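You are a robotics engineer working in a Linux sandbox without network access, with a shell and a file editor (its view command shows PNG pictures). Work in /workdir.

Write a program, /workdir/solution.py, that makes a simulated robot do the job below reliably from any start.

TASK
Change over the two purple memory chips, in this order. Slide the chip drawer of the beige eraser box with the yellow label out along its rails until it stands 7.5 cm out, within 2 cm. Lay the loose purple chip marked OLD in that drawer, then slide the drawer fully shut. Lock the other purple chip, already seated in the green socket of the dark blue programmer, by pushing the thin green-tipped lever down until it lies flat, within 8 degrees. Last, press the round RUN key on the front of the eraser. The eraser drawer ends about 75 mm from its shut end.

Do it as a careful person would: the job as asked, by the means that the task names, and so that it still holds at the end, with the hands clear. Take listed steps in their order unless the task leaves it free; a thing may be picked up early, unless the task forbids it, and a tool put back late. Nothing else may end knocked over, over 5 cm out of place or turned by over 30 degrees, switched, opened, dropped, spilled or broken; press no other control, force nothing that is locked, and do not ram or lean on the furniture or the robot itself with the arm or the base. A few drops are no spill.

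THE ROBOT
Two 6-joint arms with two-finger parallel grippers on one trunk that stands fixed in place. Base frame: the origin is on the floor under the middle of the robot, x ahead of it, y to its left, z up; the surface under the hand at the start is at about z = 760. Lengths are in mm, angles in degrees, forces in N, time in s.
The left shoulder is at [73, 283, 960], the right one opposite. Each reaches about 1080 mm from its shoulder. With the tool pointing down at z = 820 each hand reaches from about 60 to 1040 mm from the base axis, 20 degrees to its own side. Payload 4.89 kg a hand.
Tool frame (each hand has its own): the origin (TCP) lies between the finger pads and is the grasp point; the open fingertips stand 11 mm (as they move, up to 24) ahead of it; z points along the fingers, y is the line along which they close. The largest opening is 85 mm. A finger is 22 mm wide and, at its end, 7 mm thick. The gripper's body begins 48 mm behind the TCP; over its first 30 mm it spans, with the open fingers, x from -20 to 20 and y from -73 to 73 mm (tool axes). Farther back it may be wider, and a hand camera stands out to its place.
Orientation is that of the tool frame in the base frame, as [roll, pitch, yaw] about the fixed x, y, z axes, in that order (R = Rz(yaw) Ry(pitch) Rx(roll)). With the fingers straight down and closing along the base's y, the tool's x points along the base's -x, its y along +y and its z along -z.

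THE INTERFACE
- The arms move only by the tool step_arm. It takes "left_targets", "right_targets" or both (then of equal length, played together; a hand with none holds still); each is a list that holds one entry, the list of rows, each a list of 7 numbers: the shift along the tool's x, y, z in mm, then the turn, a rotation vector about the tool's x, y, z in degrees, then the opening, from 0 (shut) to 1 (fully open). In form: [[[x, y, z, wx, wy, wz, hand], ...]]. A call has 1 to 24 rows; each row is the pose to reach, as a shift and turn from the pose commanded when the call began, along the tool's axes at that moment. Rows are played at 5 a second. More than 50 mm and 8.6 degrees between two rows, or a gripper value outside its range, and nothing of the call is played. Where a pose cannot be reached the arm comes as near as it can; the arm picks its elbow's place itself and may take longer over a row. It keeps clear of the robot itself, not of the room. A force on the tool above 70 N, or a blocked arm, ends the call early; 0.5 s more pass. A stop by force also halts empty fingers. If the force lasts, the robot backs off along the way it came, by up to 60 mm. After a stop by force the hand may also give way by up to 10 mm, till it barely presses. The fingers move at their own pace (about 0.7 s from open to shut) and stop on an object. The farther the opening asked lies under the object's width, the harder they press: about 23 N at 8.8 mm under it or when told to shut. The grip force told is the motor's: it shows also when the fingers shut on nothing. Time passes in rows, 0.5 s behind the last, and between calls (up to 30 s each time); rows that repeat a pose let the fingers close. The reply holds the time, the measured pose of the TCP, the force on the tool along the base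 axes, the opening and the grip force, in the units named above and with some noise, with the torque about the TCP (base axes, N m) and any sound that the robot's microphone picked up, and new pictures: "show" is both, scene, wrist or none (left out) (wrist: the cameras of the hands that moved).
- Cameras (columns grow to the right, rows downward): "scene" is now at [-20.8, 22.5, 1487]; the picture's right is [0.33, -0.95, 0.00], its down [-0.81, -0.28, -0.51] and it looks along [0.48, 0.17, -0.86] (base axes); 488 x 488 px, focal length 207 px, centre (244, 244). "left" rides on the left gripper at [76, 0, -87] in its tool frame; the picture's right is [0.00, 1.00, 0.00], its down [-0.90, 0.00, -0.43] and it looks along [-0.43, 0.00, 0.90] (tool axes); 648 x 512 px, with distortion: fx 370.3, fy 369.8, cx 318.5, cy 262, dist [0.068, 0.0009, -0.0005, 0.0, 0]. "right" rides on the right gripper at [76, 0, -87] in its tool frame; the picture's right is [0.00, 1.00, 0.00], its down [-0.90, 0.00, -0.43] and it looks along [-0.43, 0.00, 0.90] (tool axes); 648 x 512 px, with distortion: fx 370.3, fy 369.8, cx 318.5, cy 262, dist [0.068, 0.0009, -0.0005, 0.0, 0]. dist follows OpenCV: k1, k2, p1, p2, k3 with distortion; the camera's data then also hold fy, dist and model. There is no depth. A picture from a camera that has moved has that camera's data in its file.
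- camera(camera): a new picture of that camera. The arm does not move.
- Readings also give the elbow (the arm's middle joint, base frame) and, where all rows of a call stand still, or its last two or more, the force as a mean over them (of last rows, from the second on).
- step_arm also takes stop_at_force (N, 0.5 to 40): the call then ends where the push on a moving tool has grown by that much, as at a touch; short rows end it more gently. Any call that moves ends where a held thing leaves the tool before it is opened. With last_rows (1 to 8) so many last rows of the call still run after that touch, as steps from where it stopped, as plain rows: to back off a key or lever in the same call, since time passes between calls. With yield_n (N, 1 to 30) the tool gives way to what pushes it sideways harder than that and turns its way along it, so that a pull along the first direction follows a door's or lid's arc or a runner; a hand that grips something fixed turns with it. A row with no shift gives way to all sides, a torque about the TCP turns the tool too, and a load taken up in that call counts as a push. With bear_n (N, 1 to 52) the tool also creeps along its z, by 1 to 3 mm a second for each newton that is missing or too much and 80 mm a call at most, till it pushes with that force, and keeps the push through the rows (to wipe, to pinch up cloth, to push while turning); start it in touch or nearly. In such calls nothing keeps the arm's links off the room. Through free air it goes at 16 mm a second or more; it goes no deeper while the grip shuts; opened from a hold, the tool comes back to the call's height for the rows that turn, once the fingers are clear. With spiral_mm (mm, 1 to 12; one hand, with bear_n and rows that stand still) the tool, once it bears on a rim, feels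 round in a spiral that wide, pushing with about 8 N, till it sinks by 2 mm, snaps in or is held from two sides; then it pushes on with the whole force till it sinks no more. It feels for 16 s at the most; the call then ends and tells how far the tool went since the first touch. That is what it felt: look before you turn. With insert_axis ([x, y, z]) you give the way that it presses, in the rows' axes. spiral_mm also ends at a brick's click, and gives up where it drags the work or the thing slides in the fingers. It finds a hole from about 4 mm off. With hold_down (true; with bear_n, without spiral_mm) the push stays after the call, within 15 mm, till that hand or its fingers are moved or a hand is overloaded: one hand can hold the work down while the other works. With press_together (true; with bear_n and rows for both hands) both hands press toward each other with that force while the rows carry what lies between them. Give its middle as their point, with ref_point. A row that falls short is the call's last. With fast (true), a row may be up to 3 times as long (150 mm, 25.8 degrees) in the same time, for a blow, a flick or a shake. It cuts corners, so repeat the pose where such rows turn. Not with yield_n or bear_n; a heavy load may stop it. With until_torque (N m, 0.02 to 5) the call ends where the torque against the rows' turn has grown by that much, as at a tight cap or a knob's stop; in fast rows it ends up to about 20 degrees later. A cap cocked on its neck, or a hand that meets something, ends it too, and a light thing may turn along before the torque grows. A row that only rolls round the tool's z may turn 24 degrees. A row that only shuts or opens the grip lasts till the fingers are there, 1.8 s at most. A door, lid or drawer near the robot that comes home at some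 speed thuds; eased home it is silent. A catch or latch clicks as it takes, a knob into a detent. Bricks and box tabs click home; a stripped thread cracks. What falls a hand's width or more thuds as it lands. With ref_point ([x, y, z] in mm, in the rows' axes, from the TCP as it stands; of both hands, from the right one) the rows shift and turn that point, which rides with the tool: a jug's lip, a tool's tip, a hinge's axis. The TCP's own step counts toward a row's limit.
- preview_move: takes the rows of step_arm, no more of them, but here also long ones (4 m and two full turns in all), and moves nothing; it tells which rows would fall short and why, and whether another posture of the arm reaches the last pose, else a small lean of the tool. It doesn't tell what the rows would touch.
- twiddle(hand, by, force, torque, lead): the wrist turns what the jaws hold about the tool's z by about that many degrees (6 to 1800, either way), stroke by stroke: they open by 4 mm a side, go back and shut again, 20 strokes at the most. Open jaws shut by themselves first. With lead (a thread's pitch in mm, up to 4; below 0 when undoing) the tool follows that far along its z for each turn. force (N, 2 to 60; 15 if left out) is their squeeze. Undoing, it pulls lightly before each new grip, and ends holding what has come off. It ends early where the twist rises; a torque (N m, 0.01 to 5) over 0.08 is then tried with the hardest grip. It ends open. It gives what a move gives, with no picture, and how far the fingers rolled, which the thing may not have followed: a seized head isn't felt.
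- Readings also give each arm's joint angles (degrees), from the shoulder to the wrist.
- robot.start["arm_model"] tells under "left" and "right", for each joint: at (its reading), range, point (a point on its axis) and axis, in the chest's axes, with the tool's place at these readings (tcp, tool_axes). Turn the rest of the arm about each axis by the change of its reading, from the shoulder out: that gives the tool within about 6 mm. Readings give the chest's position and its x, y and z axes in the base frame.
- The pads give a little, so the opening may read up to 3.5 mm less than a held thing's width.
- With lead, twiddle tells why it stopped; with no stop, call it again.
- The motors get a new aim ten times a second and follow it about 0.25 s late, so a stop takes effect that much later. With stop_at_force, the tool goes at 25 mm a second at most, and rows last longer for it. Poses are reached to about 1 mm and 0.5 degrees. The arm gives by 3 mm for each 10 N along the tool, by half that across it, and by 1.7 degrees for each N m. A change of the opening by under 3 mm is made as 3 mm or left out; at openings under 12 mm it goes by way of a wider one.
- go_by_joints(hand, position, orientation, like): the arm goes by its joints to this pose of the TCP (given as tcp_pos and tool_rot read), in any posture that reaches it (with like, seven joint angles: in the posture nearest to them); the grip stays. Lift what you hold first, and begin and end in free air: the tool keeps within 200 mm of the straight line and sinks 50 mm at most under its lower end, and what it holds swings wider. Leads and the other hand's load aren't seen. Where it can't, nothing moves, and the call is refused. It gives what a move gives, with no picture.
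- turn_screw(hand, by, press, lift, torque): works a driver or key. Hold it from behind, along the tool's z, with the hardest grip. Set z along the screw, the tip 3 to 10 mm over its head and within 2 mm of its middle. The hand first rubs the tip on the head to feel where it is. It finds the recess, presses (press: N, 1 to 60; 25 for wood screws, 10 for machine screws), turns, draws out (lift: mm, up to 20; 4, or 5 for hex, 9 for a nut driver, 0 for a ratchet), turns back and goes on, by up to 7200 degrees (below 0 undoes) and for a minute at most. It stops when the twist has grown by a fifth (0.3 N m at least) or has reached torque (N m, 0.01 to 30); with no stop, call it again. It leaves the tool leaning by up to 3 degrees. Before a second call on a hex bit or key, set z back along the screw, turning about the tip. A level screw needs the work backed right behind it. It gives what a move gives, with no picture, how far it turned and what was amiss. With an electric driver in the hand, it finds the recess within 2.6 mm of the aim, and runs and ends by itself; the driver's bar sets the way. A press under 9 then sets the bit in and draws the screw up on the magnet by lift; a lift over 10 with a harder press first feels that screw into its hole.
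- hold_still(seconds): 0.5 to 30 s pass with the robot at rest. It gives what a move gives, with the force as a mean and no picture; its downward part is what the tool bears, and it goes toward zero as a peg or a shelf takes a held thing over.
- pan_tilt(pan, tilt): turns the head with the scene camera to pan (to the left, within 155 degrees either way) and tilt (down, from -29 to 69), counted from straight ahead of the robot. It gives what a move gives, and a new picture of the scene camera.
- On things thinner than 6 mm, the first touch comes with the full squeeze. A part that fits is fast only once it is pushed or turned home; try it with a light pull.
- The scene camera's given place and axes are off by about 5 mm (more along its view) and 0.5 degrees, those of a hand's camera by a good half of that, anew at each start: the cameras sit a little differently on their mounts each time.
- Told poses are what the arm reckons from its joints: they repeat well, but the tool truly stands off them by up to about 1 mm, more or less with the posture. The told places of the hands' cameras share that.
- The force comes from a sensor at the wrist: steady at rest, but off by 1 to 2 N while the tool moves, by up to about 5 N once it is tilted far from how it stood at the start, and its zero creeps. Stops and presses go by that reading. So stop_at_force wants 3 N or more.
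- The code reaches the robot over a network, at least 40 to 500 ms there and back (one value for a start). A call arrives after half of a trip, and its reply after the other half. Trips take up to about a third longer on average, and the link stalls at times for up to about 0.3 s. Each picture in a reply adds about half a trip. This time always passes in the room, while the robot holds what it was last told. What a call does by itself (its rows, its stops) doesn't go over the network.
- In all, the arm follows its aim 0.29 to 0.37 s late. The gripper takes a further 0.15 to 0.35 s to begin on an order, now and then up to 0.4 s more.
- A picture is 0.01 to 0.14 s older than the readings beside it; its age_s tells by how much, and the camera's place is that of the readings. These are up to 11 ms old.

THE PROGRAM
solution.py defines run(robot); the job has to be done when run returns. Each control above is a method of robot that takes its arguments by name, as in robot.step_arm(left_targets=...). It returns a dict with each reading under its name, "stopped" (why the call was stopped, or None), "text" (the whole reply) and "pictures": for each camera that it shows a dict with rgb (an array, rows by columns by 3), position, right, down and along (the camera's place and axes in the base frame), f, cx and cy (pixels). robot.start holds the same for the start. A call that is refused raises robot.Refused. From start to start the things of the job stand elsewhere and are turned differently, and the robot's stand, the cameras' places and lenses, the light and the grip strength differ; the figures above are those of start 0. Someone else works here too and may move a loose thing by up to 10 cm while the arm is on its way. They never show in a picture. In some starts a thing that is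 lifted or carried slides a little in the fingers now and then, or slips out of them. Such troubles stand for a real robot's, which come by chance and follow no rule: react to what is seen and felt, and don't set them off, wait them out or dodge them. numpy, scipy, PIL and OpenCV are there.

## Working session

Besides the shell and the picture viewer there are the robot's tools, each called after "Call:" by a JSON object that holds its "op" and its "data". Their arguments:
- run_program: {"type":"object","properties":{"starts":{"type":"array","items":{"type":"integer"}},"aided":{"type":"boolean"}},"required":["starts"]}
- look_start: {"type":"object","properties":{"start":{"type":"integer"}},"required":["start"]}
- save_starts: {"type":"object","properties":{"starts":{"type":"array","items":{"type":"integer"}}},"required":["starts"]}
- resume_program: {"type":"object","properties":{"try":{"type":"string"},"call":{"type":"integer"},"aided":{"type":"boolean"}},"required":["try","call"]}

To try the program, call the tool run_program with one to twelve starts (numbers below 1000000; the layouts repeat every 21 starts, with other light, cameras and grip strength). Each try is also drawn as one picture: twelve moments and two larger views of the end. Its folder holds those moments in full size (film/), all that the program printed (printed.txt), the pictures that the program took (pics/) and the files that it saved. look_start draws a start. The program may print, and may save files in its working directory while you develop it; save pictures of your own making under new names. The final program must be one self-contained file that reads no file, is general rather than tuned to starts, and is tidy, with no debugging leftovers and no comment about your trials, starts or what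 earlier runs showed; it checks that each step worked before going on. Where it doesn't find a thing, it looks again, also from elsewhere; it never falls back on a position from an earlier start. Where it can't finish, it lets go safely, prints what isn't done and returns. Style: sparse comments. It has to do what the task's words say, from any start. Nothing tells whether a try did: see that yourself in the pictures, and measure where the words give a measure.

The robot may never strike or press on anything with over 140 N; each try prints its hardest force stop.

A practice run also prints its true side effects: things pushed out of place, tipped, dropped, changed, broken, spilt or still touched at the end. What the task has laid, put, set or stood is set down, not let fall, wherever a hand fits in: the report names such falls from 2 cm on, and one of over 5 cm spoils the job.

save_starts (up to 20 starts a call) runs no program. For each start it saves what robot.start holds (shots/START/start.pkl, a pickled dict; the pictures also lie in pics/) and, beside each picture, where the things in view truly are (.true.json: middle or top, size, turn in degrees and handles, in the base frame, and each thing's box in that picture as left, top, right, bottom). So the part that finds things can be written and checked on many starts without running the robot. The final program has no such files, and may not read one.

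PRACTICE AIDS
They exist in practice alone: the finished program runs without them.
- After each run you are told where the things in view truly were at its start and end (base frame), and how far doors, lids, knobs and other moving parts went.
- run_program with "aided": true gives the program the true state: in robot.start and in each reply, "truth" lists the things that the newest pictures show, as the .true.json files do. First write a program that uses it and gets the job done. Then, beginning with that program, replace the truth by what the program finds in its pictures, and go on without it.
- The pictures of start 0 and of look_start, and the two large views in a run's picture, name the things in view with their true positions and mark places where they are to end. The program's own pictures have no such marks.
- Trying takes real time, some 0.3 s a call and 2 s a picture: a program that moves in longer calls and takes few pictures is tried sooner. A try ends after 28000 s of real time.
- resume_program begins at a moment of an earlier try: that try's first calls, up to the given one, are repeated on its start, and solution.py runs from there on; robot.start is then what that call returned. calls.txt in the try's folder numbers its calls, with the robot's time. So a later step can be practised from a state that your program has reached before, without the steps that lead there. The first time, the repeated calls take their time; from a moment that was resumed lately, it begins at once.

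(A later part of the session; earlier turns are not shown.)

View /workdir/v/w.png

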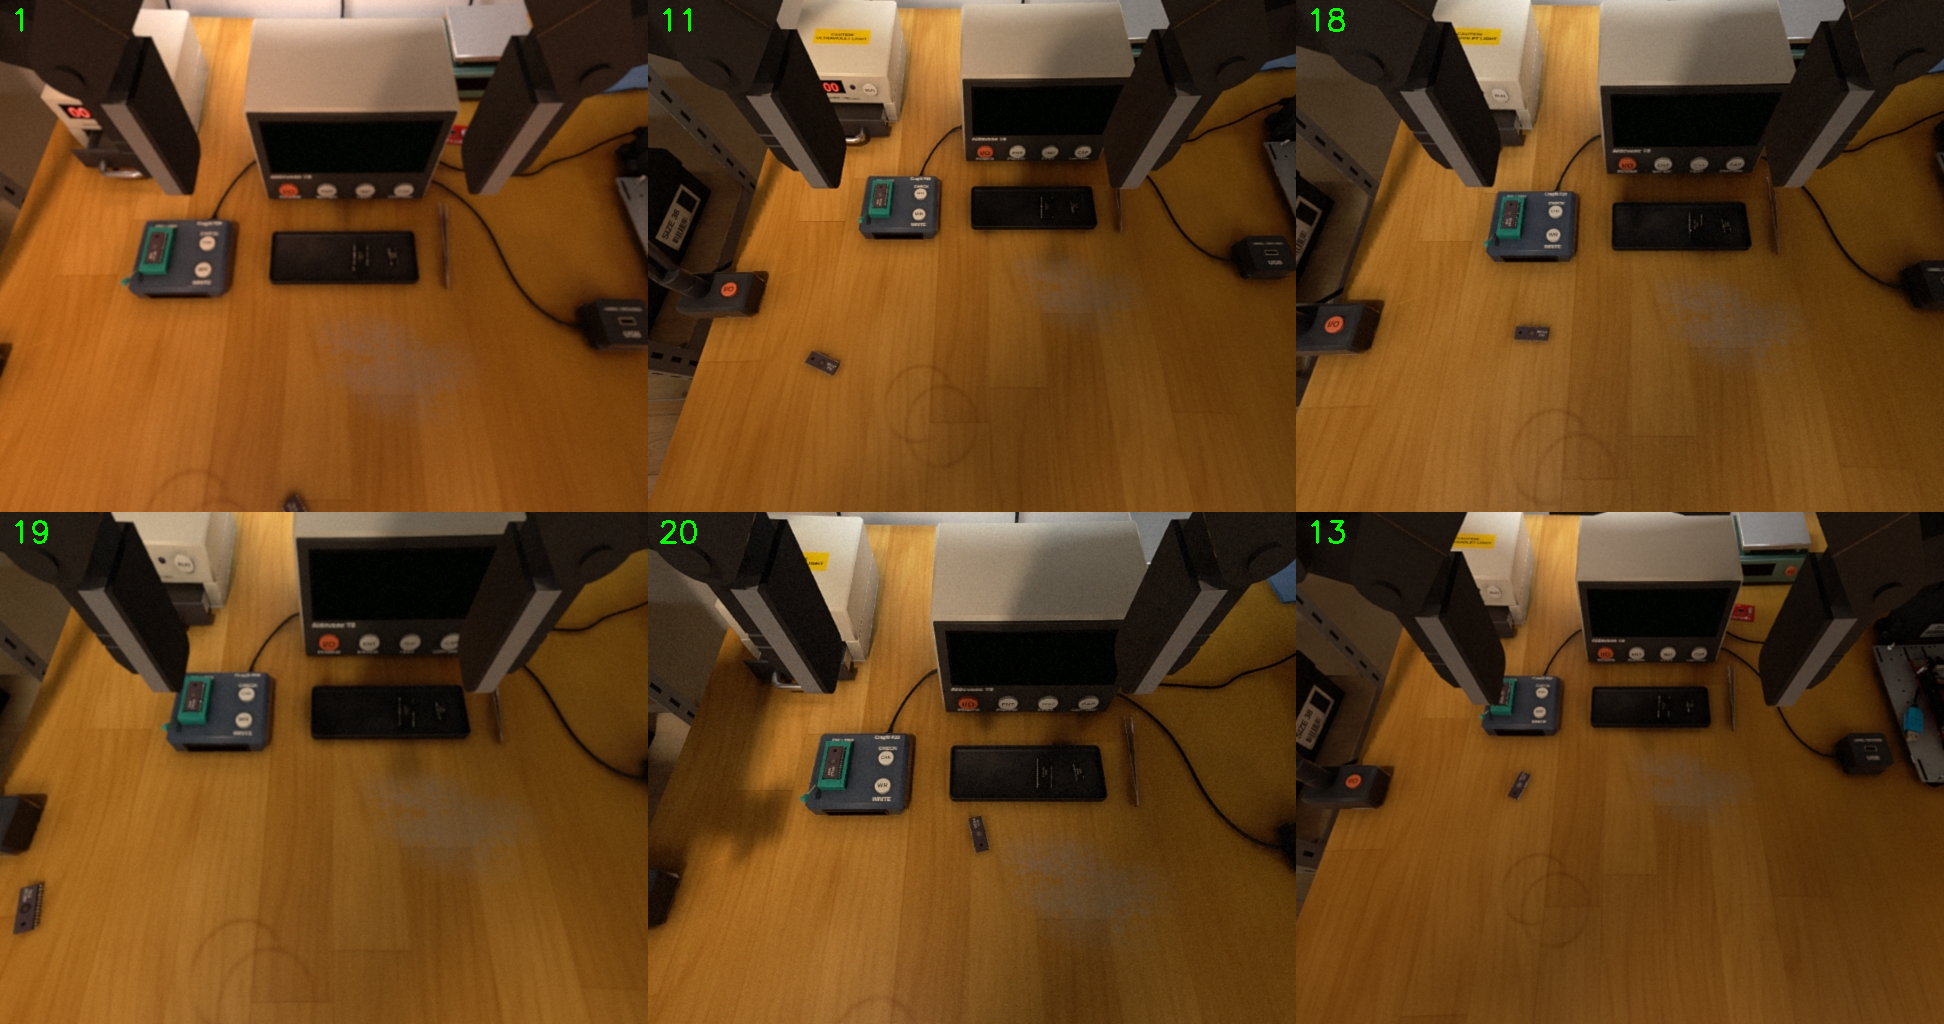

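```bash
cd /workdir; cat > dev.py <<'E'
import pickle,json,glob,cv2,numpy as np
from scipy.spatial.transform import Rotation as Rot
def start(i): return pickle.load(open(f'shots/{i}/start.pkl','rb'))
def truth(i):
    T={}
    for f in glob.glob(f'shots/{i}/pics/*.true.json'):
        for t in json.load(open(f))['things']: T[t['name']]=t
    return T
def off(i): return np.array(truth(i)['eraser drawer']['handles'][0])-[752,130,784]
def KD(p): return np.array([[p['f'],0,p['cx']],[0,p.get('fy',p['f']),p['cy']],[0,0,1.]]), np.array(p.get('dist',[0,0,0,0,0]),float)
def Rc(p): return np.array([p['right'],p['down'],p['along']],float)
def ray(p,u,v):
    K,D=KD(p); x=cv2.undistortPoints(np.array([[[u,v]]],float),K,D)[0,0]
    d=Rc(p).T@np.array([x[0],x[1],1]); return d/np.linalg.norm(d)
def hit(p,u,v,p0,n=(0,0,1)):
    d=ray(p,u,v); o=np.array(p['position'],float); n=np.array(n,float)
    if np.isscalar(p0): p0=n*p0
    return o+d*((np.array(p0)-o)@n)/(d@n)
def proj(p,X):
    K,D=KD(p); Xc=(np.atleast_2d(X)-np.array(p['position']))@Rc(p).T
    return cv2.projectPoints(Xc.reshape(-1,1,3).astype(float),np.zeros(3),np.zeros(3),K,D)[0].reshape(-1,2)
def loadpic(path):
    p=json.load(open(path[:-4]+'.json')); p['rgb']=cv2.imread(path)[:,:,::-1].copy(); return p
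def tri(obs):
    A=np.zeros((3,3));b=np.zeros(3)
    for p,u,v in obs:
        d=ray(p,u,v);M=np.eye(3)-np.outer(d,d);A+=M;b+=M@np.array(p['position'])
    return np.linalg.solve(A,b)
E
python3 -c "
from dev import *
k=488/620
n=np.array([0.641,0.767,0])
for i,ox,oy,pts in [(0,0,0,[(326,46),(453,90),(453,121),(426,92),(482,85),(301,255)]),(4,620,620,[(829,780),(937,794),(937,815),(917,794),(958,794),(850,965)]),(3,0,620,[(311,863),(387,873),(387,891)])]:
    p=start(i)['pictures']['scene']
    for u,v in pts:
        print(i,np.round(hit(p,(u-ox)*k,(v-oy)*k,np.array([519,250,820])+off(i),n)-off(i)))
print()
for i in range(21): print(i,off(i)[:2], np.array(truth(i)['used memory chip']['centre'])[:2]-off(i)[:2], np.array(start(i)['left_tcp_pos'])-off(i), np.array(start(i)['right_tcp_pos'])-off(i))
"
```

```text
0 [ 579.  200. 1326.]
0 [ 883.  -54. 1191.]
0 [ 924.  -89. 1108.]
0 [ 805.   11. 1206.]
0 [ 973. -129. 1181.]
0 [527. 243. 837.]
4 [ 582.  197. 1337.]
4 [ 888.  -59. 1211.]
4 [ 890.  -60. 1144.]
4 [ 809.    8. 1236.]
4 [ 989. -143. 1178.]
4 [534. 237. 828.]
3 [ 577.  201. 1325.]
3 [ 889.  -59. 1193.]
3 [ 908.  -75. 1113.]

0 [0. 0.] [360. -76.] [ 458.7  322.1 1098.7] [ 543.6 -137.  1071.7]
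1 [100. -50.] [400. -98.] [ 375.6  346.8 1039.3] [ 542.4 -123.8 1075.4]
2 [ 100. -100.] [561.  -1.] [ 395.6  362.  1102.1] [ 529.8 -212.6 1101. ]
3 [  50. -150.] [572. 187.] [ 399.7  301.2 1090.9] [ 580.2 -201.9 1084.9]
4 [100. -50.] [383. -94.] [ 422.6  253.2 1071.5] [ 432.3 -125.6 1126. ]
5 [ 100. -150.] [ 506. -121.] [ 411.8  378.6 1062.8] [ 532.7 -144.1 1033.7]
6 [ 100. -100.] [439. -48.] [ 436.1  358.2 1114. ] [ 535.7 -225.1 1049.6]
7 [ 50. -50.] [ 502. -106.] [ 453.2  296.6 1058.8] [ 553.8 -195.  1089.3]
8 [ 100. -100.] [461. -89.] [ 432.8  375.4 1036.5] [ 504.4 -215.1 1095.9]
9 [ 100. -100.] [346. 118.] [ 466.3  321.2 1047.4] [ 541.5 -111.4 1036.8]
10 [ 100. -100.] [526. 168.] [ 402.8  348.  1076.9] [ 502.8 -175.3 1125.6]
11 [100. -50.] [441. 112.] [ 384.7  331.7 1077.2] [ 449.2  -63.8 1119.9]
12 [  50. -150.] [540. -43.] [ 389.6  327.2 1075.6] [ 469.5  -59.4 1070.1]
13 [ 100. -100.] [526.  34.] [ 399.6  354.6 1039.2] [ 421.2 -106.7 1128.9]
14 [ 50. -50.] [ 443. -138.] [ 431.9  336.4 1045.5] [ 511.  -207.2 1091.7]
15 [ 100. -150.] [566.  57.] [ 421.3  356.1 1083.3] [ 573.3 -213.3 1090.2]
16 [ 100. -100.] [513. 165.] [ 387.   378.  1065.4] [ 426.   -92.8 1122.1]
17 [ 150. -100.] [463.  21.] [ 348.   357.2 1095.7] [ 532.  -170.7 1053.4]
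18 [ 50. -50.] [514.  31.] [ 414.7  362.3 1100.4] [ 496.3  -74.7 1092.4]
19 [ 50. -50.] [451. 180.] [ 408.6  372.4 1102.4] [ 496.7  -73.6 1032.6]
20 [0. 0.] [579. -87.] [ 425.2  210.  1076.5] [ 553.9  -86.3 1067.1]
```

```bash
cd /workdir; cat > base.py <<'E'
import numpy as np, cv2
from scipy.spatial.transform import Rotation as Rot
DOWN=np.diag([-1.,1,-1])
def tool(yaw=0,tilt=0,roll=0):
    return Rot.from_euler('ZY',[yaw,-tilt],degrees=True).as_matrix()@DOWN@Rot.from_euler('z',roll,degrees=True).as_matrix()
class Arm:
    def __init__(s,robot):
        s.r=robot; s.last=robot.start; s.open=min(1,s.last['right_width']/85)
    @property
    def p(s): return np.array(s.last['right_tcp_pos'],float)
    @property
    def R(s): return Rot.from_euler('xyz',s.last['right_tool_rot'],degrees=True).as_matrix()
    @property
    def F(s): return np.array(s.last['right_wrist_force'],float)
    def move(s,p=None,R=None,mm=None,step=40,turn=8,show='none',hold=0,**kw):
        p=s.p if p is None else np.array(p,float); R=s.R if R is None else R
        if mm is not None: s.open=float(np.clip(mm/85,0,1))
        while True:
            p0,R0=s.p,s.R
            d=R0.T@(p-p0); w=Rot.from_matrix(R0.T@R).as_rotvec(degrees=True)
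            n=int(max(1,np.ceil(np.linalg.norm(d)/step),np.ceil(np.linalg.norm(w)/turn)))
            rows=[[*(d*k/n),*(w*k/n),s.open] for k in range(1,n+1)]
            rows+=[rows[-1]]*hold
            more=n>24
            rows=[[float(x) for x in r] for r in rows[:24]]
            s.last=s.r.step_arm(right_targets=[rows],show='none' if more else show,**kw)
            if not more or s.last['stopped']: break
        print('move',np.round(p,1),'->',s.last['right_tcp_pos'],s.last['right_tool_rot'],'F',s.last['right_wrist_force'],'w',s.last['right_width'],s.last['right_grip_force'],'stop',s.last['stopped'],'t',s.last['time_s'])
        return s.last
E
cat base.py > solution.py; cat >> solution.py <<'E'
def run(robot):
    a=Arm(robot)
    T={t['name']:t for t in robot.start['truth']} if isinstance(robot.start['truth'],list) else None
    print(type(robot.start['truth']))
    o=np.array(T['eraser drawer']['handles'][0])-[752,130,784]
    a.move(o+[520,-60,930],tool(0,0),show='both')
    print(a.last['text'])
    a.move(o+[640,60,880],tool(0,0),show='both')
    a.move(o+[660,78,850],tool(0,0),show='wrist')
    a.move(o+[740,110,850],tool(0,10),show='both')
    a.move(o+[760,110,860],tool(0,25),show='wrist')
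    a.move(o+[720,90,860],tool(40,20),show='wrist')
    a.move(o+[620,80,850],tool(70,10),show='wrist')
    a.move(o+[600,60,840],tool(0,20),show='wrist')
    c=np.array(T['used memory chip']['centre'])
    a.move(c+[40,0,120],tool(0,0),show='wrist')
    a.move(c+[20,0,40],tool(0,0),show='wrist')
    a.move(c+[0,0,40],tool(0,0),mm=30,hold=4,show='wrist')
    a.move(c+[0,0,40],tool(0,0),mm=0,hold=4,show='wrist')
    print(a.last['text'])
    print(robot.preview_move(right_targets=[[[-700,0,0,0,0,0,0]]]))
E
```

```text
(no output)
```

Call:
{"op": "run_program", "data": {"starts": [0], "aided": true}}

```text
start 0: the program ran to its end; ended at 21 s after 13 calls; force stops 0; side effects: none; picture: runs/003_start0/film.png
truly, at the start (base frame, mm): eraser drawer middle [835.0, 130.0, 773.0], slid to 30.0 (shut 0.0, open 85.0); used memory chip middle [360.0, -76.0, 763.0], turned -66.0 degrees; eraser tray top [820.0, 130.0, 769.0], turned -90.0 degrees; socket lever middle [605.0, 78.0, 809.0], turned to 50.0 degrees (shut 0.0, open 88.0); lamp arm middle [603.0, 179.0, 1172.0], turned to 50.0 degrees (shut 0.0, open 50.0); green wire reel middle [550.0, 578.0, 1046.0], turned -90.0 degrees; static memory chip middle [647.0, -160.0, 768.0], turned -94.0 degrees; chip tray middle [648.0, -140.0, 766.0], turned -90.0 degrees; timer chip middle [648.0, -198.0, 768.0], turned -85.0 degrees; desk lamp switch middle [519.0, 218.0, 795.0], slid to -0.0 (shut 0.0, open 2.0); write key middle [623.0, 12.0, 789.0], slid to -0.0 (shut 0.0, open 2.0); enter key middle [727.0, -121.0, 790.0], slid to -0.0 (shut 0.0, open 2.0); memory test key middle [727.0, -167.0, 790.0], slid to -0.0 (shut 0.0, open 2.0); blank check key middle [655.0, 12.0, 789.0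], slid to -0.0 (shut 0.0, open 2.0); terminal power key middle [727.0, -75.0, 790.0], slid to -0.0 (shut 0.0, open 2.0); serial terminal middle [794.0, -144.0, 835.0], turned -90.0 degrees
truly, at the end (base frame, mm): eraser drawer middle [835.0, 130.0, 773.0], slid to 30.0 (shut 0.0, open 85.0); used memory chip middle [360.0, -76.0, 763.0], turned -66.0 degrees; eraser tray top [820.0, 130.0, 769.0], turned -90.0 degrees; socket lever middle [605.0, 78.0, 809.0], turned to 50.0 degrees (shut 0.0, open 88.0); lamp arm middle [603.0, 179.0, 1172.0], turned to 50.0 degrees (shut 0.0, open 50.0); green wire reel middle [550.0, 578.0, 1046.0], turned -90.0 degrees; write key middle [623.0, 12.0, 789.0], slid to -0.0 (shut 0.0, open 2.0); chip tray middle [648.0, -140.0, 766.0], turned -90.0 degrees; blank check key middle [655.0, 12.0, 789.0], slid to -0.0 (shut 0.0, open 2.0); chip programmer middle [645.0, 40.0, 779.0], turned -90.0 degrees; blank memory chip middle [645.0, 62.0, 799.0], turned -90.0 degrees; desk lamp switch middle [519.0, 218.0, 795.0], slid to -0.0 (shut 0.0, open 2.0); yellow wire reel middle [570.0, 654.0, 1046.0], turned -90.0 degrees; terminal power key middle [727.0, -75.0, 790.0], slid to -0.0 (shut 0.0, open 2.0); enter key middle [727.0, -121.0, 790.0], slid to -0.0 (shut 0.0, open 2.0); tape measure middle [745.0, 570.0, 1064.0], turned -95.0 degrees
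truly, parts that move: eraser drawer slides from 0 (shut) to 85 (open) mm: 30 at the start, 30 to 30 on the way, 30 at the end; socket lever turns from 0 (shut) to 88 (open) degrees: 50 at the start, 50 to 50 on the way, 50 at the end; lamp arm turns from 0 (shut) to 50 (open) degrees: 50 at the start, 50 to 50 on the way, 50 at the end; desk lamp switch slides from 0 (shut) to 2 (open) mm: -0 at the start, -0 to -0 on the way, -0 at the end; write key slides from 0 (shut) to 2 (open) mm: -0 at the start, -0 to -0 on the way, -0 at the end; enter key slides from 0 (shut) to 2 (open) mm: -0 at the start, -0 to -0 on the way, -0 at the end; memory test key slides from 0 (shut) to 2 (open) mm: -0 at the start, -0 to -0 on the way, -0 at the end; blank check key slides from 0 (shut) to 2 (open) mm: -0 at the start, -0 to -0 on the way, -0 at the end
, 'axis': [-1.0, 0.0, 0.0], 'now': 30.0, 'shut_open': [0.0, 85.0]}, {'name': 'used memory chip', 'centre': [360.0, -76.0, 763.0], 'size': [16.0, 36.0, 7.0], 'yaw': -66.0, 'tilt': 0, 'foot_top_z': [760.0, 767.0]}, {'name': 'eraser tray', 'top': [820.0, 130.0, 769.0], 'size': [92.0, 68.0], 'yaw': -90.0}, {'name': 'socket lever', 'centre': [605.0, 78.0, 809.0], 'handles': [[602.0, 78.0, 811.0]], 'moves': 'turns', 'axis': [0.0, -1.0, 0.0], 'pivot': [623.0, 78.0, 794.0], 'now': 50.0, 'shut_open': [0.0, 88.0]}, {'name': 'lamp arm', 'centre': [603.0, 179.0, 1172.0], 'handles': [[714.0, 87.0, 1290.0]], 'moves': 'turns', 'axis': [0.0, 0.0, 1.0], 'pivot': [519.0, 250.0, 820.0], 'now': 50.0, 'shut_open': [0.0, 50.0]}, {'name': 'green wire reel', 'centre': [550.0, 578.0, 1046.0], 'size': [56.0, 56.0, 30.0], 'yaw': -90.0, 'tilt': 0, 'foot_top_z': [1031.0, 1061.0]}, {'name': 'write key', 'centre': [623.0, 12.0, 789.0], 'handles': [[623.0, 12.0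, 791.0]], 'moves': 'slides', 'axis': [0.0, 0.0, -1.0], 'now': -0.0, 'shut_open': [0.0, 2.0]}, {'name': 'chip tray', 'centre': [648.0, -140.0, 766.0], 'size': [170.0, 66.0, 12.0], 'yaw': -90.0, 'tilt': 0, 'foot_top_z': [760.0, 772.0]}, {'name': 'blank check key', 'centre': [655.0, 12.0, 789.0], 'handles': [[655.0, 12.0, 791.0]], 'moves': 'slides', 'axis': [0.0, 0.0, -1.0], 'now': -0.0, 'shut_open': [0.0, 2.0]}, {'name': 'chip programmer', 'centre': [645.0, 40.0, 779.0], 'size': [100.0, 90.0, 39.0], 'yaw': -90.0, 'tilt': 0, 'foot_top_z': [760.0, 799.0]}, {'name': 'blank memory chip', 'centre': [645.0, 62.0, 799.0], 'size': [16.0, 36.0, 7.0], 'yaw': -90.0, 'tilt': 0, 'foot_top_z': [796.0, 803.0]}, {'name': 'desk lamp switch', 'centre': [519.0, 218.0, 795.0], 'handles': [[519.0, 218.0, 798.0]], 'moves': 'slides', 'axis': [0.0, 0.0, -1.0], 'now': -0.0, 'shut_open': [0.0, 2.0]}, {'name': 'yellow wire reel', 'centre': [570.0, 654.0, 1046.0], 'size': [56.0, 56.0, 30.0], 'yaw': -90.0, 'tilt': 0, 'foot_top_z': [1031.0, 1061.0]}, {'name': 'terminal power key', 'centre': [727.0, -75.0, 790.0], 'handles': [[724.0, -75.0, 790.0]], 'moves': 'slides', 'axis': [1.0, 0.0, 0.0], 'now': -0.0, 'shut_open': [0.0, 2.0]}, {'name': 'enter key', 'centre': [727.0, -121.0, 790.0], 'handles': [[724.0, -121.0, 790.0]], 'moves': 'slides', 'axis': [1.0, 0.0, 0.0], 'now': -0.0, 'shut_open': [0.0, 2.0]}, {'name': 'tape measure', 'centre': [745.0, 570.0, 1064.0], 'size': [72.0, 32.0, 67.0], 'yaw': -95.0, 'tilt': 1, 'foot_top_z': [1030.0, 1098.0]}], 'pictures': {}}
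```

```bash
cd /workdir; ls runs/003_start0 runs/003_start0/pics | tr '\n' ' '; cut -c1-420 runs/003_start0/printed.txt | grep -v '^left\|chest'; cat > sheet.py <<'E'
import sys,cv2,numpy as np
def sheet(paths,out,cols=3,scale=1.0,gain=1.0):
    ims=[]
    for f in paths:
        im=cv2.imread(f)
        if 'scene' not in f and 'film' not in f: im=im[::-1,::-1]
        im=np.clip(255*(im/255.)**(1/gain),0,255).astype(np.uint8)
        c=np.zeros((512,648,3),np.uint8); 
        s=min(648/im.shape[1],512/im.shape[0])
        if s!=1: im=cv2.resize(im,None,fx=s,fy=s)
        c[:im.shape[0],:im.shape[1]]=im[:512,:648]
        cv2.putText(c,f.split('/')[1][:14]+' '+f.split('/')[-1][:9],(5,505),0,.6,(0,255,0),2)
        ims.append(cv2.resize(c,None,fx=scale,fy=scale,interpolation=cv2.INTER_AREA) if scale!=1 else c)
    while len(ims)%cols: ims.append(ims[0]*0)
    cv2.imwrite(out,np.vstack([np.hstack(ims[i:i+cols]) for i in range(0,len(ims),cols)]))
if __name__=='__main__':
    sheet(sys.argv[3:],'v/s.png',int(sys.argv[1]),float(sys.argv[2]),1.3)
E
```

```text
runs/003_start0: calls.txt film film.png pics printed.txt solution.py  runs/003_start0/pics: 000_left.json 000_left.png 000_right.json 000_right.png 000_scene.json 000_scene.png 001_right.json 001_right.png 001_scene.json 001_scene.png 002_right.json 002_right.png 002_scene.json 002_scene.png 003_right.json 003_right.png 004_right.json 004_right.png 004_scene.json 004_scene.png 005_right.json 005_right.png 006_right.json 006_right.png 007_right.json 007_right.png 008_right.json 008_right.png 010_right.json 010_right.png 011_right.json 011_right.png 012_right.json 012_right.png 014_right.json 014_right.png <class 'list'>
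move [520. -60. 930.] -> [519.8, -59.3, 929.5] [-179.9, 0.1, 180.0] F [0.5, -0.3, 0.7] w 85.2 0.0 stop None t 1.8
time_s: 1.8
right_tcp_pos: [519.8, -59.3, 929.5]
right_tool_rot: [-179.9, 0.1, 180.0]
right_wrist_force: [0.5, -0.3, 0.7]
right_ft_torque: [0.05, 0.05, 0.0]
right_width: 85.2
right_grip_force: 0.0
right_joint angles: [24.9, 17.5, 0.0, 102.1, 119.7, 90.1, 24.9]
right_elbow: [173.0, -359.9, 1364.7]
right joints allow a turn about the tool's z of: [150.0, -200.0]
head pan, tilt: [19.1, 59.6]
move [640.  60. 880.] -> [639.9, 59.5, 880.3] [-179.9, 0.0, 180.0] F [-0.2, -0.3, 0.9] w 85.2 0.1 stop None t 3.6
move [660.  78. 850.] -> [660.5, 78.5, 850.5] [-180.0, 0.1, 180.0] F [0.0, -0.7, 0.7] w 85.2 0.1 stop None t 4.9
move [740. 110. 850.] -> [739.7, 110.4, 849.8] [179.9, 9.7, 180.0] F [-0.5, -0.5, 0.5] w 85.2 0.0 stop None t 6.3
move [760. 110. 860.] -> [760.1, 108.9, 860.1] [179.7, 24.8, 180.0] F [-0.8, -0.6, 0.6] w 85.2 0.1 stop None t 7.6
move [720.  90. 860.] -> [719.8, 90.6, 859.7] [-179.7, 20.4, -140.2] F [-0.5, 0.0, 0.5] w 85.2 0.1 stop None t 9.6
move [620.  80. 850.] -> [620.1, 79.4, 850.4] [179.9, 9.7, -110.0] F [0.4, -0.1, 0.8] w 85.2 0.1 stop None t 11.3
move [600.  60. 840.] -> [599.9, 60.3, 840.4] [179.8, 20.1, -180.0] F [-0.3, -0.7, 1.1] w 85.2 0.2 stop None t 13.9
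move [400. -76. 883.] -> [400.1, -76.4, 883.2] [-179.9, 0.2, -179.7] F [-0.1, -0.3, 0.2] w 85.2 0.0 stop None t 16.1
move [380. -76. 803.] -> [379.8, -75.4, 803.5] [179.9, -0.2, 179.7] F [0.2, -0.2, 0.2] w 85.2 0.1 stop None t 17.6
move [360. -76. 803.] -> [360.3, -76.1, 802.9] [-179.8, -0.1, -179.9] F [0.1, 0.0, 0.4] w 30.5 0.1 stop None t 19.4
move [360. -76. 803.] -> [360.3, -76.1, 802.9] [-179.8, -0.1, -179.9] F [0.2, 0.0, 0.3] w 0.0 17.4 stop None t 21.2
time_s: 21.2
right_tcp_pos: [360.3, -76.1, 802.9]
right_tool_rot: [-179.8, -0.1, -179.9]
right_wrist_force: [0.2, 0.0, 0.3]
right_mean force: [0.15, 0.05, 0.25]
right_ft_torque: [0.01, 0.02, 0.0]
right_width: 0.0
right_grip_force: 17.4
right_joint angles: [31.8, 15.9, 0.0, 129.8, 145.4, 90.1, 31.8]
right_elbow: [155.1, -353.1, 1369.0]
right joints allow a turn about the tool's z of: [140.0, -200.0]
head pan, tilt: [19.1, 59.6]
{'stopped': None, 'text': 'right hand would fall short: row 1 (row 1: joint 3 at its end (1 is at the shoulder); short by 142.0 mm and 0.0 degrees; no clear posture reaches the last pose from here)', 'right hand would fall short': 'row 1 (row 1: joint 3 at its end (1 is at the shoulder); short by 142.0 mm and 0.0 degrees; no clear posture reaches the last pose from here)', 'truth': [{'name': 'eraser drawer', 'centre'
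```

```bash
cd /workdir; P=runs/003_start0/pics; python3 sheet.py 3 1 $P/00{1,2,3,4,5,6}_right.png; cp v/s.png v/s1.png;  python3 sheet.py 3 1 $P/0{07,08,10,11,12,14}_right.png
```

```text
(no output)
```

View /workdir/v/s1.png

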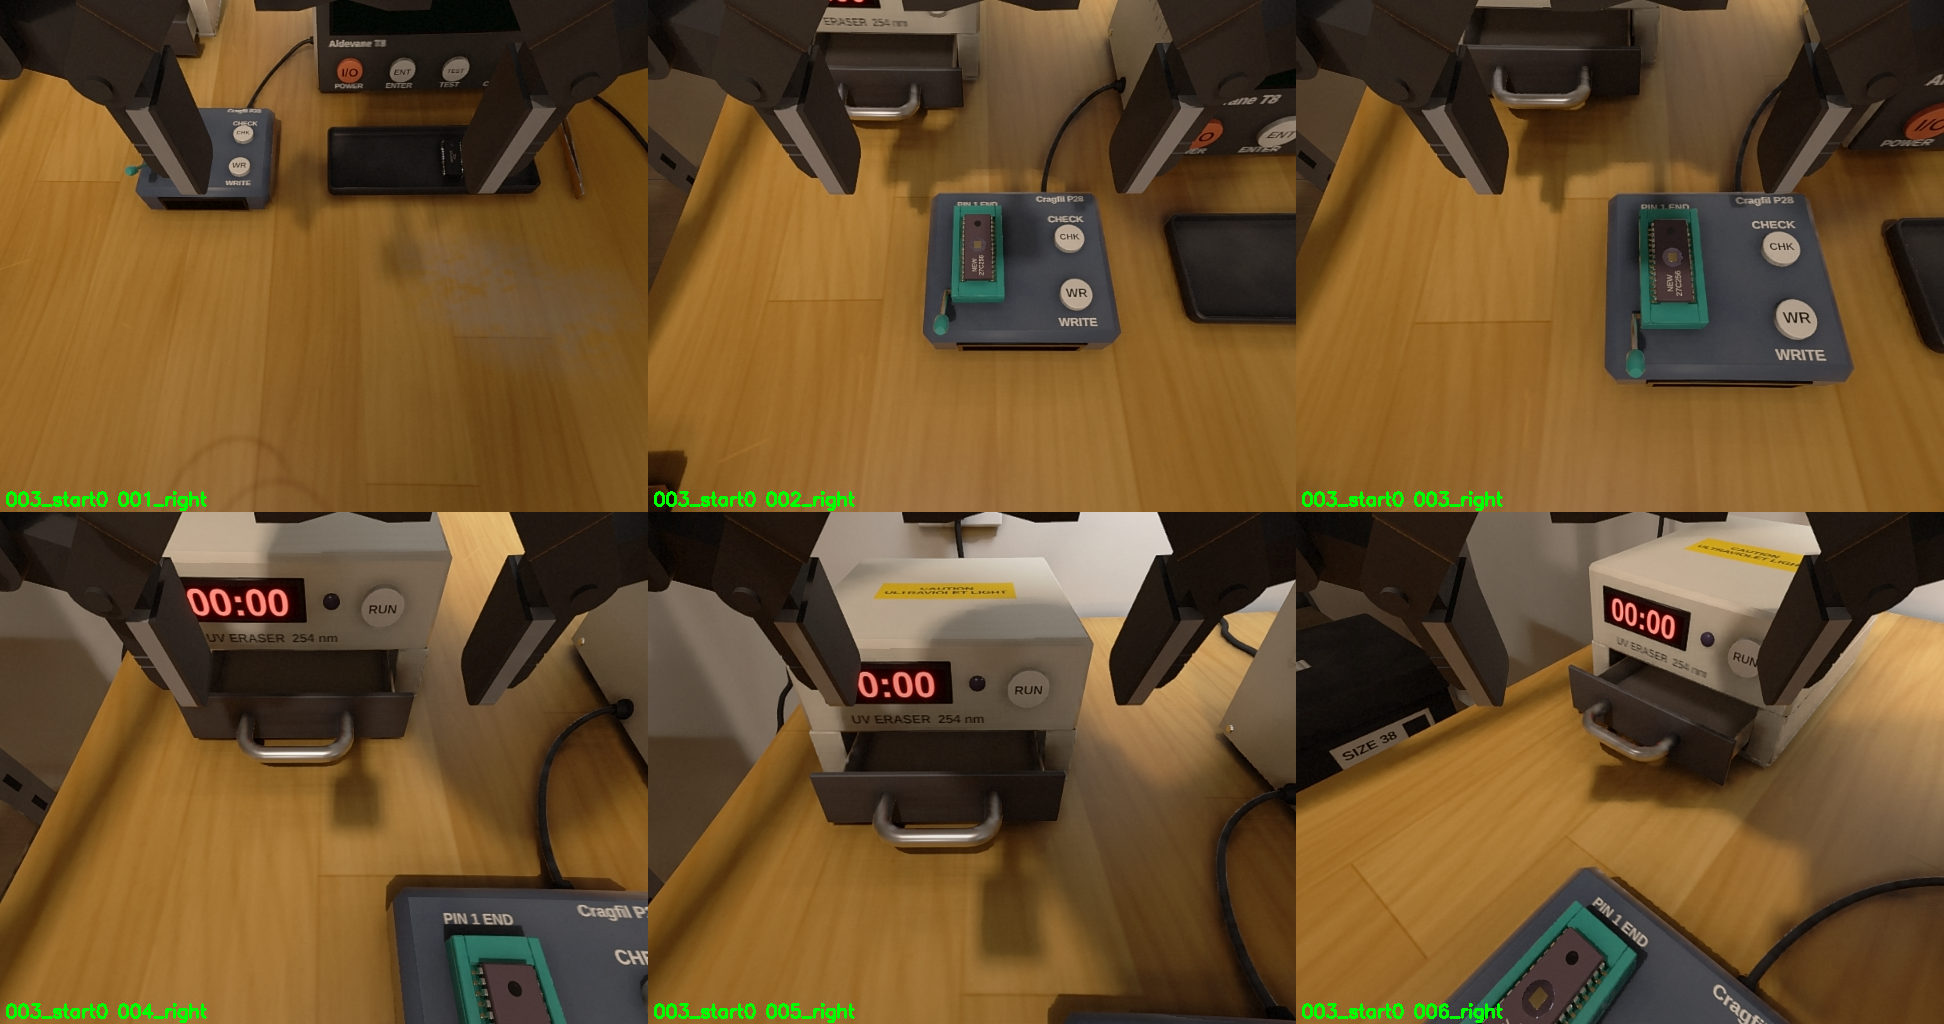

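View /workdir/v/s.png

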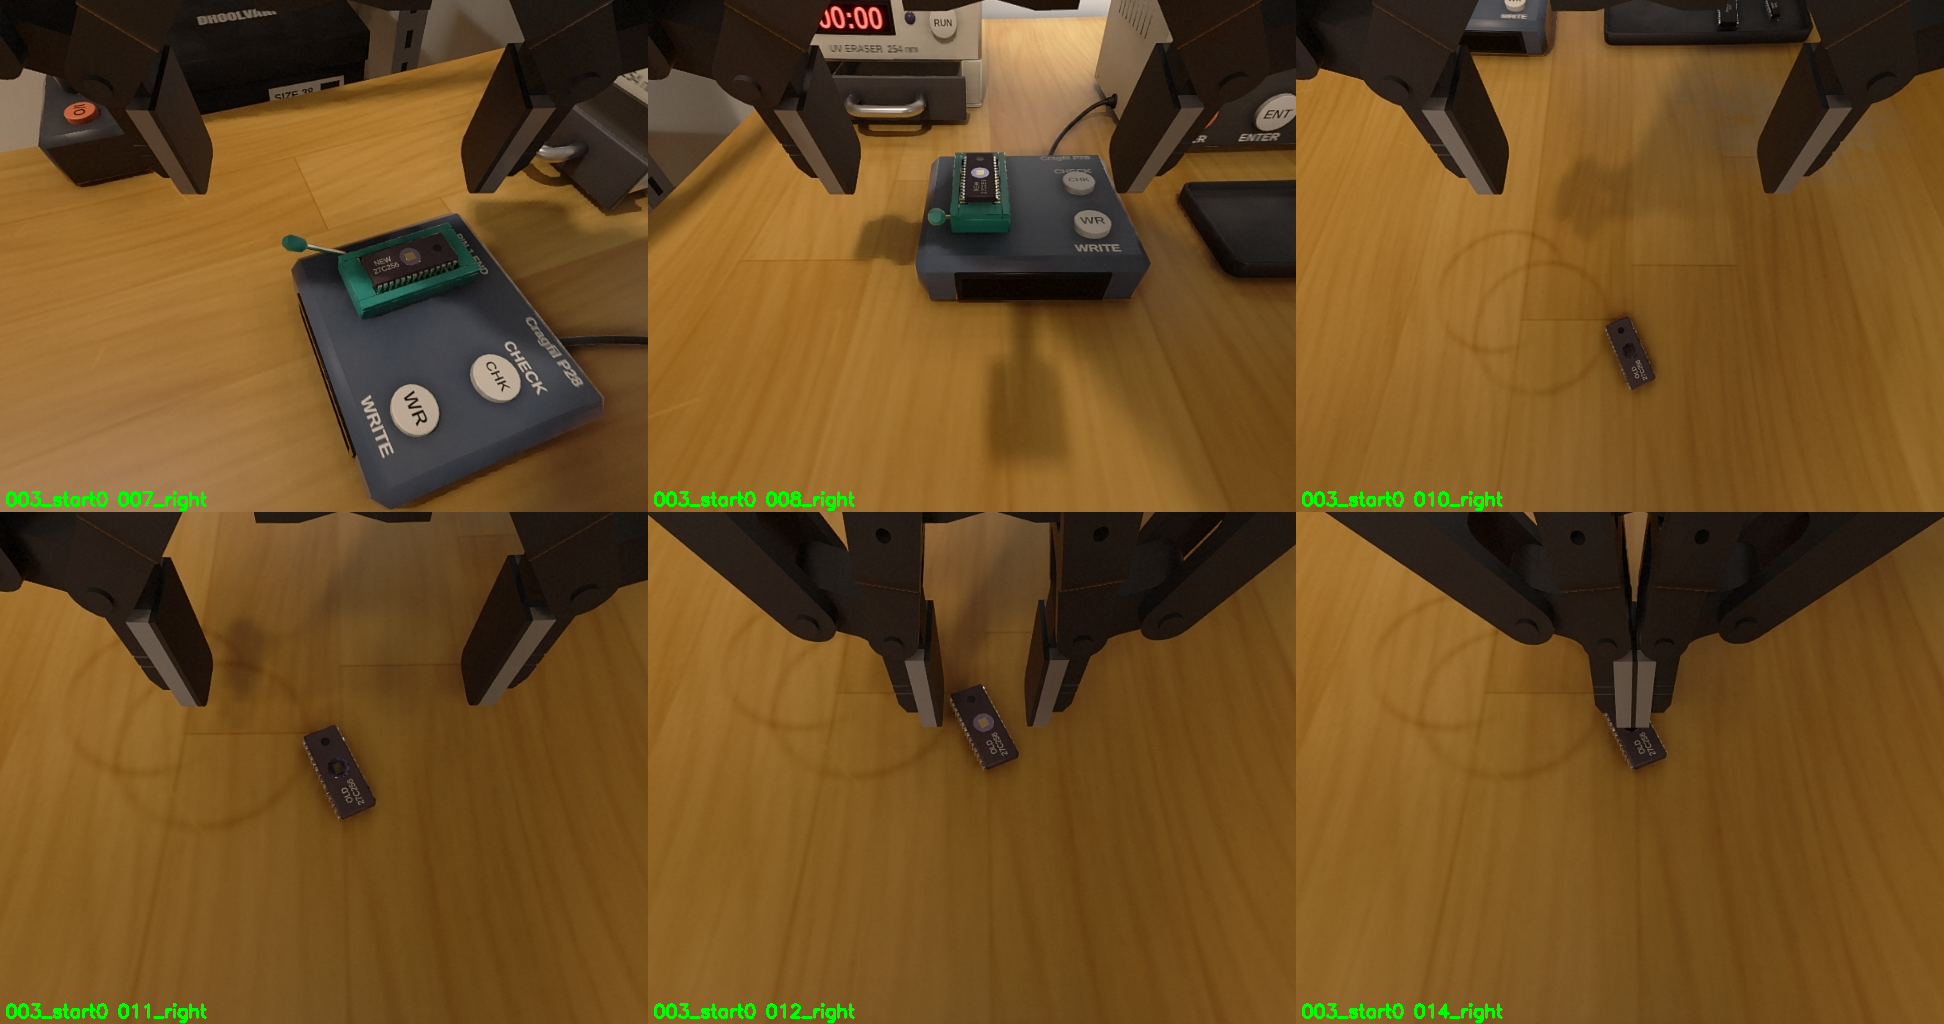

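```bash
cd /workdir; cat > m1.py <<'E'
from dev import *
from scipy.optimize import least_squares
P={k:loadpic(f'runs/003_start0/pics/{k:03d}_right.png') for k in [1,2,3,4,5,6,7,8,10,11,12,14]}
org={1:(0,0),2:(648,0),3:(1296,0),4:(0,512),5:(648,512),6:(1296,512),7:(0,0),8:(648,0),10:(1296,0),11:(0,512),12:(648,512),14:(1296,512)}
obs={'WR':{1:(239,165),2:(1076,293),3:(1796,318),7:(414,410),8:(1092,221)},
'CHK':{1:(243,133),2:(1069,237),3:(1781,247),7:(495,377),8:(1078,180)},
'tip':{2:(941,324),3:(1635,363),7:(294,243),8:(936,216)},
'RUN':{4:(382,608),5:(1028,690),8:(943,22)},
'led':{4:(331,601),5:(977,683),6:(1707,639),8:(910,17)},
'win':{2:(978,244),3:(1672,257),6:(1538,998),7:(411,257),8:(980,172)},
'dispTR':{4:(305,578),5:(952,661),6:(1693,612)},
'dispBR':{4:(305,621),5:(952,703),6:(1687,652)},
'plateTR':{2:(962,66),3:(1642,47),4:(414,695),5:(1064,771),6:(1757,716)},
'plateBR':{2:(962,107),3:(1639,96),4:(405,737),5:(1057,820),6:(1725,784)},
'plateTL':{5:(810,772),6:(1568,666)},
'plateBL':{4:(193,738),5:(821,822),6:(1574,709)},
'old':{10:(1628,351),11:(337,768),12:(983,722)},
'lampsw':{7:(79,112)},
'lab1':{5:(874,598),6:(1684,548)},'lab2':{5:(880,583),6:(1702,539)},
'boxTR':{4:(451,559),5:(1092,641)},'boxTL':{6:(1590,568)},
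'sockBL':{2:(951,297),3:(1642,325),7:(338,261),8:(950,222)},'sockBR':{2:(1004,297),3:(1708,323),7:(360,306),8:(1010,222)},
'sockTL':{2:(953,206),3:(1639,209),4:(446,935),6:(1579,902),7:(456,224)},'sockTR':{2:(1001,206),3:(1698,208),4:(536,938),6:(1637,950),7:(483,259)},
}
def uv(k,s): return 647-(s[0]-org[k][0]),511-(s[1]-org[k][1])
def fix(p,x):
    q=dict(p); R=Rc(p); q['position']=np.array(p['position'])+R.T@x[:3]
    R2=Rot.from_rotvec(x[3:6],degrees=True).as_matrix().T@R
    q['right'],q['down'],q['along']=R2; return q
names=[n for n in obs if len(obs[n])>1]
def pts(x): 
    Q={k:fix(p,x) for k,p in P.items()}
    return Q,{n:tri([(Q[k],*uv(k,s)) for k,s in obs[n].items()]) for n in names}
known={'WR':[623,12,791],'CHK':[655,12,791],'RUN':[806,88,824]}
def res(x):
    Q,X=pts(x); X.update({k:np.array(v,float) for k,v in known.items()})
    return np.concatenate([proj(Q[k],X[n])[0]-uv(k,s) for n in names for k,s in obs[n].items()]+[x[:3]/3,x[3:]/.3])
r=least_squares(res,np.zeros(6),loss='soft_l1'); X0=r.x
Q,X=pts(r.x)
if __name__=='__main__':
    print(r.x.round(2),np.sqrt(np.mean(r.fun**2)))
    for n in X: print(n,X[n].round(1))
E
python3 m1.py
cat > m2.py <<'E'
from m1 import *
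def rect(p,o,a,b,ra,rb,s=6):
    A,B=np.meshgrid(np.arange(ra[0],ra[1],np.sign(ra[1]-ra[0])/s),np.arange(rb[0],rb[1],np.sign(rb[1]-rb[0])/s))
    W=np.array(o)+A[...,None]*np.array(a)+B[...,None]*np.array(b)
    m=proj(p,W.reshape(-1,3)).reshape(*A.shape,2).astype(np.float32)
    im=cv2.remap(p['rgb'][:,:,::-1].copy(),m,None,cv2.INTER_CUBIC)
    im=(255*(im/255.)**.7).astype(np.uint8)
    for t in range(min(ra),max(ra)+1):
        if t%10==0: x=int(abs(t-ra[0])*s); cv2.line(im,(x,0),(x,8),(0,255,0),1); cv2.putText(im,str(t),(x-12,20),0,.4,(0,255,0),1)
    for t in range(min(rb),max(rb)+1):
        if t%10==0:
            y=int(abs(t-rb[0])*s); cv2.putText(im,str(t),(0,y+4),0,.4,(0,255,0),1)
            for u in range(min(ra),max(ra)+1):
                if u%10==0: cv2.circle(im,(int(abs(u-ra[0])*s),y),1,(0,255,0),-1)
    return im
if __name__=='__main__':
    a=rect(Q[5],[810,0,0],[0,1,0],[0,0,1],(205,55),(860,750),5)
    b=rect(Q[4],[0,0,784],[0,1,0],[1,0,0],(205,55),(840,730),5)
    c=rect(Q[3],[0,0,797],[0,1,0],[1,0,0],(130,-20),(700,590),5)
    d=rect(Q[5],[0,0,847],[0,1,0],[1,0,0],(205,55),(910,800),5)
    cv2.imwrite('v/r.png',np.vstack([np.hstack([a,b]),np.hstack([c,d])]))
E
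python3 m2.py
```

```text
[ 2.63  0.09 -3.89 -0.07  0.03  0.15] 2.720138454542546
WR [623.   12.2 791. ]
CHK [655.   12.2 791. ]
tip [602.   78.2 811.4]
RUN [807.8  88.2 823.9]
led [810.  112.1 826.4]
win [645.3  62.  802.3]
dispTR [811.5 123.6 836.7]
dispBR [813.8 125.  813.3]
plateTR [780.9  71.4 799.7]
plateBR [777.7  72.  765.8]
plateTL [777.2 187.3 798.4]
plateBL [782.1 192.5 759.8]
old [359.8 -75.4 766.9]
lab1 [870.4 169.3 846.8]
lab2 [893.8 170.3 847.8]
boxTR [796.4  66.1 851.2]
sockBL [619.4  75.1 794. ]
sockBR [618.9  49.6 796.1]
sockTL [673.2  75.2 794.9]
sockTR [670.8  50.  800.6]
```

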